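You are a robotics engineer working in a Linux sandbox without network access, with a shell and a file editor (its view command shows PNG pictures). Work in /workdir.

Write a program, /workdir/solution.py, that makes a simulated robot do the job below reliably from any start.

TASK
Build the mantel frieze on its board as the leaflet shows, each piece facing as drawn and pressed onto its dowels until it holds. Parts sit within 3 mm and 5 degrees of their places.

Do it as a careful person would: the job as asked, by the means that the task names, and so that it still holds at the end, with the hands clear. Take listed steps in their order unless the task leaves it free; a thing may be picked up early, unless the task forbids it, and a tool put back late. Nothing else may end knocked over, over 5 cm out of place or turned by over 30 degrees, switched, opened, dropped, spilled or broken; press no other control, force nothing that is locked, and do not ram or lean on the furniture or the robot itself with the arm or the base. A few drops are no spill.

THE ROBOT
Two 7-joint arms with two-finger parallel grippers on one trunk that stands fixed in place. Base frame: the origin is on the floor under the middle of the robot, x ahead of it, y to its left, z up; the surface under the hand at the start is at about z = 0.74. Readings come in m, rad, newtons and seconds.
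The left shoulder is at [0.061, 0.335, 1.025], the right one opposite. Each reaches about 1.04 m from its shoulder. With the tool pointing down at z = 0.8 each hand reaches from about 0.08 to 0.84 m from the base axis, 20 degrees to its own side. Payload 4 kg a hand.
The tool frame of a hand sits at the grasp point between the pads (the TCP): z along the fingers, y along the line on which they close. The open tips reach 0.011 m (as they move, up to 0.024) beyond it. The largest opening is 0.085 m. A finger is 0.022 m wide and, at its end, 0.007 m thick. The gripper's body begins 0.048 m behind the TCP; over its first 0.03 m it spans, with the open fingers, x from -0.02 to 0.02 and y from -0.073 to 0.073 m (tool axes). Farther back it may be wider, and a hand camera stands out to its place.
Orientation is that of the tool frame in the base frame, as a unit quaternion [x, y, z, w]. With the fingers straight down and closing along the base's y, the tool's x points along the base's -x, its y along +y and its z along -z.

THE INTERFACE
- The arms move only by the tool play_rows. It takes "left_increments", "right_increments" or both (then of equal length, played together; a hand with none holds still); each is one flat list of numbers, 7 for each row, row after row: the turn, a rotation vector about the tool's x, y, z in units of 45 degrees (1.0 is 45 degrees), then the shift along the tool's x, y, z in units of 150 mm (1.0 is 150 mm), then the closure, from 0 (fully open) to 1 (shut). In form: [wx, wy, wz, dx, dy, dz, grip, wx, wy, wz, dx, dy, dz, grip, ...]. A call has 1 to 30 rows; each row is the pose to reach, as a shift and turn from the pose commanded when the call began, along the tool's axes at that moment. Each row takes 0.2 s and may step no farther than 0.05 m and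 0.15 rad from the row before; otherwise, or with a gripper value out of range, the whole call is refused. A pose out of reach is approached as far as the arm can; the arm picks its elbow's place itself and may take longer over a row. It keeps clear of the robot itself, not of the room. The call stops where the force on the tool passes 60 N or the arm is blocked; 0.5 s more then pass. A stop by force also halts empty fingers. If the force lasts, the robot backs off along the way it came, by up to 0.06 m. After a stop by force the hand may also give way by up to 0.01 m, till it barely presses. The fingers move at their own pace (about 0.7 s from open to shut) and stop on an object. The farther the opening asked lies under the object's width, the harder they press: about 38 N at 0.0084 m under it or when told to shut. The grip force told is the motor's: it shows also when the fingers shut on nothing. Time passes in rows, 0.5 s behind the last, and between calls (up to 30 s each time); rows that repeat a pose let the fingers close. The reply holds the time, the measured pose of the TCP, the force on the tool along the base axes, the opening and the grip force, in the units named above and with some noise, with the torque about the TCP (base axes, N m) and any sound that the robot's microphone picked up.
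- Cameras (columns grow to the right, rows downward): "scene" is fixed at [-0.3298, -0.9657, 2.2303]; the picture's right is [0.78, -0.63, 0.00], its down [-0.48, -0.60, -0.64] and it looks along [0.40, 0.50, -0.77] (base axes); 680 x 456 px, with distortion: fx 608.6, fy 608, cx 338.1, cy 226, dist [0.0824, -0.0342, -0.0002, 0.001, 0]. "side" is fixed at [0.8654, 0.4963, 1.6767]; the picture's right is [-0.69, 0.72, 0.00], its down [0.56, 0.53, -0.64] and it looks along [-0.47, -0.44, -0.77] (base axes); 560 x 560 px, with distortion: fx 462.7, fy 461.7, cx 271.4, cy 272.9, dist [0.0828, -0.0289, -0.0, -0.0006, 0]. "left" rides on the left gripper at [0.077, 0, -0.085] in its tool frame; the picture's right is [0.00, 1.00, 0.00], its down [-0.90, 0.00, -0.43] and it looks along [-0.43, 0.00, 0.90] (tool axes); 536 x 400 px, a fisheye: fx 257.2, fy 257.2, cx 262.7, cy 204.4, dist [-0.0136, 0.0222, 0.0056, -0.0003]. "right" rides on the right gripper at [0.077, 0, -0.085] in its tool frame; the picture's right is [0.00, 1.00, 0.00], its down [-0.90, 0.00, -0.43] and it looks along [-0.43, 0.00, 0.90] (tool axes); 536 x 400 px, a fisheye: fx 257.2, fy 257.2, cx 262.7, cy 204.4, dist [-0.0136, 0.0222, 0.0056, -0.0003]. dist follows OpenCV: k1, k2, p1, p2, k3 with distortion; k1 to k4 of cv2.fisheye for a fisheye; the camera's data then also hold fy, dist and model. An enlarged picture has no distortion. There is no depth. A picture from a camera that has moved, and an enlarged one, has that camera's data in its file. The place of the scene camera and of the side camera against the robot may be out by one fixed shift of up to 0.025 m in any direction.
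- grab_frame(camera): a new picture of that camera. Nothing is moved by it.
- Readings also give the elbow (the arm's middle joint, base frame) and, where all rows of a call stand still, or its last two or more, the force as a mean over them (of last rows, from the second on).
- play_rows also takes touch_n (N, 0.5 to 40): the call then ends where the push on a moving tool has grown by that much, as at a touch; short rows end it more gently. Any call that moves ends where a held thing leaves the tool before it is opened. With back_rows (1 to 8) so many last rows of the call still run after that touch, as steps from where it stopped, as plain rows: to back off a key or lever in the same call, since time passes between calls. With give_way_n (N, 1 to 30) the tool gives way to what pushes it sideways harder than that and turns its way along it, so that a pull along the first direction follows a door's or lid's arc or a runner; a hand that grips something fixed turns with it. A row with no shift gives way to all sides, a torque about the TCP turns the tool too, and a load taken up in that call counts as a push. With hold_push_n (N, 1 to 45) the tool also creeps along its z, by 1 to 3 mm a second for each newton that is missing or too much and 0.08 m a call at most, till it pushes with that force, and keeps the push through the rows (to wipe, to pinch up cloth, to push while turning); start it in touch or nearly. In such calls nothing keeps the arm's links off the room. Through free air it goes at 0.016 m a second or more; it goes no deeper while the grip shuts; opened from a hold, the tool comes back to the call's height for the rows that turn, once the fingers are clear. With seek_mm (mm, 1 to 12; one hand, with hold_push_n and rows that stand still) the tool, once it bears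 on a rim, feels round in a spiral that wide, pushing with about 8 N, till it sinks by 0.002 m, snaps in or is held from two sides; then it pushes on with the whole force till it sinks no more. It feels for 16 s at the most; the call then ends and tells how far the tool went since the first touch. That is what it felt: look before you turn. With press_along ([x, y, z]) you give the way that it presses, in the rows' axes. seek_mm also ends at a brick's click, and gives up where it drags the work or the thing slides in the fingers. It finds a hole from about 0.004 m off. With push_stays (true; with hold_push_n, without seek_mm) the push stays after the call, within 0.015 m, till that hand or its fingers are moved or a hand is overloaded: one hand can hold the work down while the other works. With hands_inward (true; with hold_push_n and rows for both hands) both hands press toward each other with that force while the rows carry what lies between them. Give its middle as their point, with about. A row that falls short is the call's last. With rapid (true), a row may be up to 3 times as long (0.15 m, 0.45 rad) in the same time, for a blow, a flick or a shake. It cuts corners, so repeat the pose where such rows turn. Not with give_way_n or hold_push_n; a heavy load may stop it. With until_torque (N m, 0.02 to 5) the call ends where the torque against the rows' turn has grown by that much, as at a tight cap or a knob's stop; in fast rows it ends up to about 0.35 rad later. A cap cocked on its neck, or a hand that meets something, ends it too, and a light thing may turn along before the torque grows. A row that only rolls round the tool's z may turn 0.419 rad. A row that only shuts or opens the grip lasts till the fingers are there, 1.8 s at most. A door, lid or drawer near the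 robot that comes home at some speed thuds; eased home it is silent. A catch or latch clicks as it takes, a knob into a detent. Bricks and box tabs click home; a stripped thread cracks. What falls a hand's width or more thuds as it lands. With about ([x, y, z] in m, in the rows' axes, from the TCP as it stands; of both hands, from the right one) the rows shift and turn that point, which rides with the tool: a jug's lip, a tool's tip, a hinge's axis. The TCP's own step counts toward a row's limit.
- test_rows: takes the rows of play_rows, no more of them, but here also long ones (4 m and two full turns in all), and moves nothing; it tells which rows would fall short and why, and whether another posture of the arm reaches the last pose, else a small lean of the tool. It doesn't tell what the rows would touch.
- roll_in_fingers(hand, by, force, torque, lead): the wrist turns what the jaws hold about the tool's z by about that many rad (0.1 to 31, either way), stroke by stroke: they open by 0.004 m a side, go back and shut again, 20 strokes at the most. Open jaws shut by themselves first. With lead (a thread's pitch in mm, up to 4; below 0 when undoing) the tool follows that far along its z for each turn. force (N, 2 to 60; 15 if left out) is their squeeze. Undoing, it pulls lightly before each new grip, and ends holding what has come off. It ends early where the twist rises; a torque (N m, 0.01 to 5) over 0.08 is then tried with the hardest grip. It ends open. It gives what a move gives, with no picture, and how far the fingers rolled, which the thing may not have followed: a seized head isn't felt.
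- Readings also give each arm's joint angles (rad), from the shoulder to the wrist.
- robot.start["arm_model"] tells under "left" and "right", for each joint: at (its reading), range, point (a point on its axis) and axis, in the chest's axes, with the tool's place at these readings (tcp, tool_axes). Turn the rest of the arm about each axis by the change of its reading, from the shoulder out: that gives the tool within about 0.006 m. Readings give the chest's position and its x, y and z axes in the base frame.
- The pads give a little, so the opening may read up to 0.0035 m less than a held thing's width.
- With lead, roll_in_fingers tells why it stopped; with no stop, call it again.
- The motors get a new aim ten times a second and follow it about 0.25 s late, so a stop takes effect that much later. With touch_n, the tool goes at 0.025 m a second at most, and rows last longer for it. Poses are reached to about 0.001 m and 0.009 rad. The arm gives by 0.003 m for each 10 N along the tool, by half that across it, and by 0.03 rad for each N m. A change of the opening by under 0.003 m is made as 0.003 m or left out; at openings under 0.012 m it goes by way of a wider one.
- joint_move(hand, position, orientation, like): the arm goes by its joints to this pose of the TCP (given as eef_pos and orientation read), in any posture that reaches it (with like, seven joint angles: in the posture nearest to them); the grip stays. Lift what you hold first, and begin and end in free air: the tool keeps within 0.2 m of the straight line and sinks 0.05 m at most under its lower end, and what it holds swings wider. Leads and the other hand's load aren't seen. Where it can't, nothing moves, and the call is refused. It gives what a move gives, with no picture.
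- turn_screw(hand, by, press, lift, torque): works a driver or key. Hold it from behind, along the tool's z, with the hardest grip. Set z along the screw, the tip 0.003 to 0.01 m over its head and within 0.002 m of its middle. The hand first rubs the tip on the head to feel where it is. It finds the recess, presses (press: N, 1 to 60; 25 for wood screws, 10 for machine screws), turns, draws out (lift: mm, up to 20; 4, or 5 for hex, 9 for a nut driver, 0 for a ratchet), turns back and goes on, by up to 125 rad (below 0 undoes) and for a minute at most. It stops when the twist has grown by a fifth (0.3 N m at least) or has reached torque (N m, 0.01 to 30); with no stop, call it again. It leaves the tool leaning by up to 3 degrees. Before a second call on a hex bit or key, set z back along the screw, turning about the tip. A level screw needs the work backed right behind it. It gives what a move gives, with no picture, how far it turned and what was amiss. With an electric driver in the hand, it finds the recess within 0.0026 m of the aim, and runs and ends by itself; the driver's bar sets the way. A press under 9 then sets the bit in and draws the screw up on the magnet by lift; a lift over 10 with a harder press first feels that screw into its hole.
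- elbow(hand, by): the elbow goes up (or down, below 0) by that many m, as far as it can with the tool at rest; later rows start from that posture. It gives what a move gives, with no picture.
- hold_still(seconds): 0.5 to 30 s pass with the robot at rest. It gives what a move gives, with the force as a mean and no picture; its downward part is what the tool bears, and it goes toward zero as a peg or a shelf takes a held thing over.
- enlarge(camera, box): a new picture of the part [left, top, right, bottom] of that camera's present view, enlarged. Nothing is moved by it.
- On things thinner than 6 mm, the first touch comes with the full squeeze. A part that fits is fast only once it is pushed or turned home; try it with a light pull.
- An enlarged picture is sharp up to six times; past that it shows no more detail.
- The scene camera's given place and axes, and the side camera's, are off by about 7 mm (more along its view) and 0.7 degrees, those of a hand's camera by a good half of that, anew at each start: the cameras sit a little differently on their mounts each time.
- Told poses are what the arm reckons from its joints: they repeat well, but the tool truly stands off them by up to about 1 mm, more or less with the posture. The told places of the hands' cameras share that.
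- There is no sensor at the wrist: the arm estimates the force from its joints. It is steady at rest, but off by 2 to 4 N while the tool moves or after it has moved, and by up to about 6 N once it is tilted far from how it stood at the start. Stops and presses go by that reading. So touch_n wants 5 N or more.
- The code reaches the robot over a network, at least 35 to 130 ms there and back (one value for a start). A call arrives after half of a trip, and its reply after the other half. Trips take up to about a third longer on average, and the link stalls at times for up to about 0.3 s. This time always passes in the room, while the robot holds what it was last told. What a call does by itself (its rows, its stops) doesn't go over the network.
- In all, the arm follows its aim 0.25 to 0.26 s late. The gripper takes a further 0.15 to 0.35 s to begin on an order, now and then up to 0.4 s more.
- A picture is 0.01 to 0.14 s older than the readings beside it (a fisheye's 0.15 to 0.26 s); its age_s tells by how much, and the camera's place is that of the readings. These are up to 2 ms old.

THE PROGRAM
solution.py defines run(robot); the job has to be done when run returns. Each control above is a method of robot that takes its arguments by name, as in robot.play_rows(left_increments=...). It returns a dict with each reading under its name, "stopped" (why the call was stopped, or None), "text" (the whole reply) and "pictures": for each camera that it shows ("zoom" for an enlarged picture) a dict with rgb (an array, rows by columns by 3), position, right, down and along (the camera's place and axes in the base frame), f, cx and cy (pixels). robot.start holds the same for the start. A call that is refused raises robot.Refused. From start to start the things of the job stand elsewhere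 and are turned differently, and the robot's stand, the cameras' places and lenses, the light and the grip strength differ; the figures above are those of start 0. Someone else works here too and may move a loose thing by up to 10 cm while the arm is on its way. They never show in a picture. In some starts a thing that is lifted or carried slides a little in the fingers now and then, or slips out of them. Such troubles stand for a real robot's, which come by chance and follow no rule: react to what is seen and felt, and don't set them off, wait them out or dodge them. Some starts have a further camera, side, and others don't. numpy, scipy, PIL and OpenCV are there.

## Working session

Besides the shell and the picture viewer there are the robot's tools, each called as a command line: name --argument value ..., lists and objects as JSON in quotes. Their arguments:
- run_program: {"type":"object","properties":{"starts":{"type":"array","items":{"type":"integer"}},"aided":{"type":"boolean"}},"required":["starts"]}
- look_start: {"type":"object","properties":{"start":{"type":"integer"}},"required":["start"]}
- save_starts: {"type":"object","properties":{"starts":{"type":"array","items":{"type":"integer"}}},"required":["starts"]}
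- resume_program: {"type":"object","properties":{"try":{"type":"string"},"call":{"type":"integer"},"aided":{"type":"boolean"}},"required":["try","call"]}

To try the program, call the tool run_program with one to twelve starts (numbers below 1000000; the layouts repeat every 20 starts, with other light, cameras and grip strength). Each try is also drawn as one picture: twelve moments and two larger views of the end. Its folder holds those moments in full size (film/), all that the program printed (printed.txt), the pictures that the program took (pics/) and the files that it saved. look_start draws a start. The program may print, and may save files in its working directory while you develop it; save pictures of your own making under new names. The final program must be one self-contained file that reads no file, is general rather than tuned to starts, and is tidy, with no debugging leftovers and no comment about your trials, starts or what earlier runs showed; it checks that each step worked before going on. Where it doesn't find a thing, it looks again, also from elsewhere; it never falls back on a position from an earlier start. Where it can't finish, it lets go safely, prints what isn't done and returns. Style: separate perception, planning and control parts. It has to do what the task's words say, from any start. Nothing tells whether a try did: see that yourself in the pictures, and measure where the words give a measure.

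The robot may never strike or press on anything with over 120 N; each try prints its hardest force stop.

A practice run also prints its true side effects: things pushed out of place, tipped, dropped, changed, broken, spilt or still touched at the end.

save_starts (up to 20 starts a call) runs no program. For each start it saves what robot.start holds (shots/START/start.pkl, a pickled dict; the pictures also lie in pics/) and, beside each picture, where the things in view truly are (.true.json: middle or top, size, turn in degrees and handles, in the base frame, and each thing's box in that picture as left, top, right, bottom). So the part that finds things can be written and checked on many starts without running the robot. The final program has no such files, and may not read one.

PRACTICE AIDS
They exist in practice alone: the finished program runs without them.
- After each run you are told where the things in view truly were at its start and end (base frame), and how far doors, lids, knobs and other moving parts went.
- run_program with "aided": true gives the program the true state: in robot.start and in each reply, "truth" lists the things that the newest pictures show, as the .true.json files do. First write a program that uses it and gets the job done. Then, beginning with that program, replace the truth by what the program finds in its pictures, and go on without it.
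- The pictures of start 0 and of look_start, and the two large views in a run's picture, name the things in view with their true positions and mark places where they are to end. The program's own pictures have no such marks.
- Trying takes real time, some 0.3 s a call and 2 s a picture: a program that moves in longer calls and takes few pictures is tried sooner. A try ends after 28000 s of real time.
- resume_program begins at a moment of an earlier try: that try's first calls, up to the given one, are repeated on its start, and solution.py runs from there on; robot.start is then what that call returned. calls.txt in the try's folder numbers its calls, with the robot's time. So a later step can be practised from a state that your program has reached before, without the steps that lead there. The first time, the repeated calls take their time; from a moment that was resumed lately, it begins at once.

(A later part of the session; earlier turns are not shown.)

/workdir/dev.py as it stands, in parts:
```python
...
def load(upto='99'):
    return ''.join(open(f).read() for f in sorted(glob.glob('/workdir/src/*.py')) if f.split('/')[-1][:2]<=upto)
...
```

```bash
cd /workdir; ls runs/010_start1 runs/010_start1/pics | head -30; cat $(ls runs/010_start1/pics/*zoom*.json | head -1); echo; grep -h -i "heard" -r runs/*/printed.txt | cut -c1-400 | head -5; head -5 runs/010_start1/calls.txt | cut -c1-200; grep -h -o "stopped[^\n]*" -r runs/*/printed.txt | cut -c1-200 | sort | uniq -c | head; cat e6.py | head -80
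```

```text
runs/010_start1:
calls.txt
film
film.png
printed.txt
solution.py

26 120.0 [0.6023, 0.2799, 0.7851] [0.0, 1.0, 0.003, 0.006] [-8.8, 4.0, 25.6] [-0.21, 0.16, 0.03] 0.0479 None ['stopped', 'text', 'time', "left joints allow a turn about the tool's z of", 'chest position', 'chest axes', 'heard', 'pictures']
8 136.9 [0.6032, 0.2798, 0.7957] [-4.8, 1.5, 21.9] [0.01, 0.07, 0.06] 0.0 None ['heard: snap']
1 0.1 s test_rows
2 3.6 s play_rows
3 3.7 s test_rows
4 6.7 s play_rows
5 6.7 s enlarge
     15 stopped', 'text', 'time', "left joi
      1 stopped', 'text', 'time', 'left_eef_pos', 'left_orie
      6 stopped': No
def run(robot):
    body=Body(robot); L,R=body.arms
    B=pose(np.eye(3),[0.6095,0.0995,0.757])
    park(body,R); calibrate(body,L,B); park(body,L)
    calibrate(body,R,B); park(body,R)
    arm=L
    P=np.array([0.501,0.645,0.75]); G=shift(.501,.645,.74)@turn(EZ,-1*DEG)
    goto(body,arm,hand_pose(P+[0,0,0.07],0))
    v=keep(body.look(arm,P+box_corners([-.045]*3,[.045]*3)*[1,1,.3]),'pick')
    fs=[fit_shape([v],GROOVED.shape,G@turn(EZ,a),[.003,.003,.002,.002,.002,.05],(24,14,8,5,3,3)) for a in (0,np.pi)]
    f=max(fs,key=lambda f:f.support); G=f.pose; print([f.support for f in fs],tw(G))
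    G=shift(*G[:3,3])@turn(EZ,heading(G))
    g=hand_pose((0,0,0.002+finger_reach(0.048)),0)
    body.set_fingers({arm:0.064})
    goto(body,arm,shift(z=.04)@G@g); body.glide({arm:G@g}); say(body,arm,'down')
    body.set_fingers({arm:0.0}); say(body,arm,'shut')
    body.glide({arm:shift(z=.08)@G@g}); say(body,arm,'up')
    S=arm.board@GROOVED.slots[0]
    goto(body,arm,shift(z=.06)@S@g); body.glide({arm:shift(z=.022)@S@g})
    v=keep(body.look(arm,apply(S,box_corners((-.06,-.06,0),(.045,.06,.035)))),'hover')
    f=fit_shape([v],GROOVED.shape,v.tool@inverse(g),[.002,.001,.002,.01,.03,.01],(14,8,5,3,3)); g2=inverse(f.pose)@v.tool
    print('in hand',f.support,tw(g@inverse(g2)))
    fb=fit_board(v,arm.board,[.0005]*3+[.002]*3,(5,3),[(f.pose,GROOVED.hull,1*MM)]); print('board',fb.support,fb.matches[0].count,tw(inverse(arm.board)@fb.pose))
    S=fb.pose@GROOVED.slots[0]
    body.glide({arm:shift(z=.011)@S@g2}); say(body,arm,'11')
    for z in (8,6,4,2,0,-2,-4,-6,-8,-10):
        body.glide({arm:shift(z=z*MM)@S@g2},pressing=True); say(body,arm,f'{z} {tw(inverse(S)@arm.pose@inverse(g2))}')
    v=keep(body.look(arm,apply(S,box_corners((-.06,-.06,0),(.045,.06,.035)))),'pressed')
    body.glide({arm:shift(z=0*MM)@S@g2},pressing=True); say(body,arm,'0')
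    body.glide({arm:shift(z=2*MM)@S@g2},pressing=True); say(body,arm,'pull')
    body.glide({arm:shift(z=0*MM)@S@g2},pressing=True); say(body,arm,'0')
    body.set_fingers({arm:0.06}); body.glide({arm:shift(z=.05)@S@g2})
    v=keep(body.look(arm,apply(S,box_corners((-.06,-.06,0),(.045,.06,.035)))),'after')
    f=fit_shape([v],GROOVED.shape,S,[.002]*3+[.03]*3); print('after',f.support,tw(inverse(S)@f.pose))
    pickle.dump(SHOTS,open('shots.pkl','wb'))ls: cannot access 'runs/010_start1/pics': No such file or directory
ls: cannot access 'runs/010_start1/pics/*zoom*.json': No such file or directory
```

```bash
cd /workdir; cat runs/010_start1/printed.txt | cut -c1-330 | head -50; python3 - <<'E'
import json,glob
for s in range(20):
    T=json.load(open(glob.glob(f'shots/{s}/pics/*scene.true.json')[0]))['things']
    print(s,[(q['name'][:4],[round(v,2) for v in q['centre']],round(q['yaw'])) for q in T if max(q['size'])>.3])
E
```

```text
start 123.2 [0.6019, 0.2806, 0.8353] [0.4, 0.2, 0.3] [-0.05, 0.02, -0.18] 0.0605 None []
shut 124.7 [0.6018, 0.2806, 0.835] [0.2, 0.1, 0.2] [-0.05, 0.0, -0.18] 0.0 None []
near 126.5 [0.6024, 0.2799, 0.8014] [-1.5, 0.7, 0.8] [0.1, -0.38, 0.04] 0.0 None []
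0 127.6 [0.6029, 0.2798, 0.7993] [-1.4, 0.2, 1.0] [0.17, -0.31, 0.1] 0.0 None []
1 128.8 [0.6026, 0.2797, 0.7974] [-0.9, 0.4, 1.1] [0.09, -0.22, 0.12] 0.0 None []
2 129.9 [0.6026, 0.2797, 0.7971] [0.1, 0.2, 3.7] [0.04, -0.27, 0.14] 0.0 None []
3 131.1 [0.6029, 0.2796, 0.797] [-2.1, 0.7, 8.1] [0.06, -0.14, 0.12] 0.0 None []
4 132.3 [0.603, 0.2796, 0.7969] [-1.5, 0.5, 10.9] [0.02, -0.18, 0.12] 0.0 None []
5 133.4 [0.603, 0.2796, 0.7969] [-2.7, 0.7, 14.4] [0.03, -0.15, 0.12] 0.0 None []
6 134.6 [0.6032, 0.2798, 0.797] [-3.2, 0.7, 15.9] [0.05, -0.1, 0.11] 0.0 None []
7 135.7 [0.6032, 0.2798, 0.7969] [-4.4, 0.8, 19.2] [0.08, -0.07, 0.11] 0.0 None []
8 136.9 [0.6032, 0.2798, 0.7957] [-4.8, 1.5, 21.9] [0.01, 0.07, 0.06] 0.0 None ['heard: snap']
9 138.1 [0.6032, 0.2798, 0.7957] [-6.0, 1.6, 25.3] [0.01, 0.09, 0.07] 0.0 None []
10 139.2 [0.6033, 0.2798, 0.7957] [-7.1, 1.7, 28.8] [0.04, 0.13, 0.06] 0.0 None []
11 140.4 [0.6033, 0.2799, 0.7957] [-8.6, 2.0, 32.1] [0.04, 0.13, 0.05] 0.0 None []
12 141.5 [0.6034, 0.2799, 0.7957] [-10.1, 3.4, 36.0] [0.04, 0.21, 0.02] 0.0 None []
13 142.7 [0.6034, 0.2799, 0.7956] [-11.4, 3.8, 39.4] [0.03, 0.23, -0.02] 0.0 None []
14 143.8 [0.6035, 0.28, 0.7956] [-12.5, 4.0, 42.6] [0.07, 0.29, -0.03] 0.0 None []
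15 145.0 [0.6036, 0.2801, 0.7956] [-13.7, 4.2, 46.1] [0.07, 0.31, -0.05] 0.0 None []
grip 151.7 [0.602, 0.2798, 0.7829] [-1.3, 0.5, 0.4] [0.14, -0.26, 0.01] 0.0479 None []
up 152.9 [0.6016, 0.2798, 0.7829] [-1.5, 0.0, -5.0] [0.13, -0.33, 0.02] 0.0479 None []
up 154.0 [0.6019, 0.28, 0.785] [-1.2, -0.1, -6.0] [0.23, -0.22, 0.04] 0.0479 None []
up 155.2 [0.6023, 0.2803, 0.7873] [-1.5, -0.3, -5.7] [0.22, -0.18, -0.16] 0.0479 None []
up 156.3 [0.6021, 0.28, 0.7894] [-1.7, -0.4, -5.7] [0.19, -0.37, 0.1] 0.0479 None []
up 157.5 [0.6022, 0.2801, 0.7913] [-1.8, -2.1, -6.3] [0.5, -0.34, -0.06] 0.0479 None []
up 158.7 [0.6021, 0.2798, 0.7936] [-1.4, -0.6, -6.2] [0.18, -0.27, 0.16] 0.0479 None []
up 159.8 [0.602, 0.2804, 0.7956] [-1.1, 0.6, -4.9] [0.29, -0.18, -0.03] 0.0479 None []
up 161.0 [0.6023, 0.2803, 0.7974] [-1.1, -0.8, -6.4] [0.69, -0.38, 0.01] 0.0479 None []
0 [('dark', [0.31, -0.1, 0.75], -86), ('roun', [0.36, -0.04, 0.75], -89)]
1 [('dark', [0.36, 0.07, 0.75], -89), ('roun', [0.41, 0.08, 0.75], -91)]
2 [('dark', [0.32, -0.09, 0.75], -91), ('roun', [0.37, -0.05, 0.75], -90)]
3 [('dark', [0.26, 0.06, 0.75], -90), ('roun', [0.3, 0.03, 0.75], -90)]
4 [('dark', [0.31, 0.01, 0.75], -87), ('roun', [0.36, -0.0, 0.75], -90)]
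5 [('dark', [0.33, -0.02, 0.75], -90), ('roun', [0.37, 0.0, 0.75], -90)]
6 [('dark', [0.45, 0.01, 0.75], -93), ('roun', [0.5, 0.02, 0.75], -91)]
7 [('dark', [0.26, -0.03, 0.75], -90), ('roun', [0.31, -0.03, 0.75], -90)]
8 [('dark', [0.42, 0.1, 0.75], -91), ('roun', [0.46, 0.1, 0.75], -92)]
9 [('dark', [0.33, 0.05, 0.75], -88), ('roun', [0.38, 0.07, 0.75], -90)]
10 [('dark', [0.41, -0.04, 0.75], -88), ('roun', [0.46, -0.1, 0.75], -91)]
11 [('dark', [0.39, 0.02, 0.75], 90), ('roun', [0.42, 0.0, 0.75], -90)]
12 [('dark', [0.31, 0.02, 0.75], -92), ('roun', [0.37, 0.02, 0.75], -93)]
13 [('dark', [0.35, -0.07, 0.75], -87), ('roun', [0.41, -0.05, 0.75], -88)]
14 [('dark', [0.37, 0.01, 0.75], -92), ('roun', [0.41, -0.01, 0.75], -90)]
15 [('dark', [0.35, -0.08, 0.75], -88), ('roun', [0.41, -0.08, 0.75], -92)]
16 [('dark', [0.38, 0.11, 0.75], -92), ('roun', [0.42, 0.1, 0.75], -90)]
17 [('dark', [0.42, -0.12, 0.75], -95), ('roun', [0.47, 0.01, 0.75], -90)]
18 [('dark', [0.38, -0.03, 0.75], -90), ('roun', [0.42, -0.05, 0.75], -90)]
19 [('dark', [0.3, 0.11, 0.75], -90), ('roun', [0.37, 0.1, 0.75], -90)]
```

```bash
cd /workdir; ls runs/014_start1 runs/013_start0; ls runs/014_start1/pics | head; cat start0/pics/000_left.json | head -c 900; df -h /workdir | tail -1; du -sh runs; python3 - <<'E'
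import pickle,numpy as np
s=pickle.load(open('shots/6/start.pkl','rb'))
print({k:v for k,v in s['pictures']['left'].items() if k!='rgb'})
m=s['arm_model']['left']; print(np.array(m['point']),np.array(m['axis']),m['range'],m['tcp'])
p=np.array(m['point']); print(np.linalg.norm(p[[3,5]]-p[[1,3]],axis=1), np.linalg.norm(p[5]-m['tcp']))
print([k for k in s]); print(s['text'])
E
```

```text
runs/013_start0:
calls.txt
film
film.png
pics
printed.txt
shots.pkl
solution.py

runs/014_start1:
calls.txt
film
film.png
pics
printed.txt
shots.pkl
solution.py
000_left.json
000_left.png
000_right.json
000_right.png
000_scene.json
000_scene.png
000_side.json
000_side.png
008_zoom.json
008_zoom.png
{"position": [0.366, 0.1242, 1.152], "right": [0.0005, 1.0, -0.0005], "down": [0.903, -0.0002, 0.4295], "along": [0.4295, -0.0006, -0.903], "f": 257.2, "cx": 262.7, "cy": 204.4, "fy": 257.2, "dist": [-0.0136, 0.0222, 0.0056, -0.0003], "model": "fisheye", "age_s": 0.229}/dev/vda        252G  1.9G   80G   3% /
316M	runs
{'position': array([0.4194, 0.2211, 1.1107]), 'right': array([1.7e-03, 1.0e+00, 2.0e-04]), 'down': array([ 0.9028, -0.0016,  0.4299]), 'along': array([ 4.299e-01, -6.000e-04, -9.028e-01]), 'f': 257.2, 'cx': 262.7, 'cy': 204.4, 'fy': 257.2, 'dist': array([-0.0136,  0.0222,  0.0056, -0.0003]), 'model': 'fisheye', 'age_s': 0.242}
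[[ 0.06    0.33   -0.1284]
 [ 0.0589  0.3353  0.    ]
 [ 0.145   0.3594  0.1906]
 [ 0.2298  0.3716  0.3828]
 [ 0.4057  0.2702  0.3358]
 [ 0.4964  0.2213  0.311 ]
 [ 0.4963  0.2211  0.1436]] [[ 0.000e+00  0.000e+00 -1.000e+00]
 [-2.004e-01  9.797e-01  0.000e+00]
 [ 4.151e-01  8.490e-02  9.058e-01]
 [ 3.991e-01  8.778e-01 -2.651e-01]
 [ 8.566e-01 -4.600e-01 -2.338e-01]
 [ 4.731e-01  8.810e-01 -1.000e-04]
 [-1.000e-04 -1.000e-04 -1.000e+00]] [[-3.05433, 3.05433], [-2.19911, 2.19911], [-3.05433, 3.05433], [0.03491, 2.53073], [-3.05433, 3.05433], [-2.04204, 2.04204], [-3.05433, 3.05433]] [0.4963, 0.2211, 0.0015]
[0.42078538 0.3143579 ] 0.30950008077543373
['stopped', 'text', 'time', 'left_eef_pos', 'left_orientation', 'left_force', 'left_wrist_torque', 'left_gripper_width', 'left_finger_force', 'left_joint angles', 'left_elbow', 'right_eef_pos', 'right_orientation', 'right_force', 'right_wrist_torque', 'right_gripper_width', 'right_finger_force', 'right_joint angles', 'right_elbow', 'chest position', 'chest axes', 'pictures', 'arm_model']
time: 0.0
left_eef_pos: [0.4962, 0.2211, 1.0265]
left_orientation: [0.0, 1.0, 0.0, 0.0]
left_force: [0.0, 0.0, 0.0]
left_wrist_torque: [0.0, 0.0, 0.0]
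left_gripper_width: 0.0851
left_finger_force: 0.1
left_joint angles: [-0.202, 0.438, -0.675, 1.466, 0.276, 1.335, 2.649]
left_elbow: [0.23, 0.3719, 1.4081]
right_eef_pos: [0.5746, -0.3692, 0.9842]
right_orientation: [0.0, 1.0, 0.0, 0.0]
right_force: [0.0, 0.0, 0.0]
right_wrist_torque: [0.0, 0.0, 0.0]
right_gripper_width: 0.0851
right_finger_force: 0.1
right_joint angles: [0.426, 0.654, 0.923, 1.354, -0.517, 1.382, -2.653]
right_elbow: [0.3003, -0.23, 1.356]
chest position: [-0.0002, 0.0001, 1.0246]
chest axes: [[1.0, -0.0002, 0.0], [0.0002, 1.0, 0.0], [0.0, 0.0, 1.0]]
```

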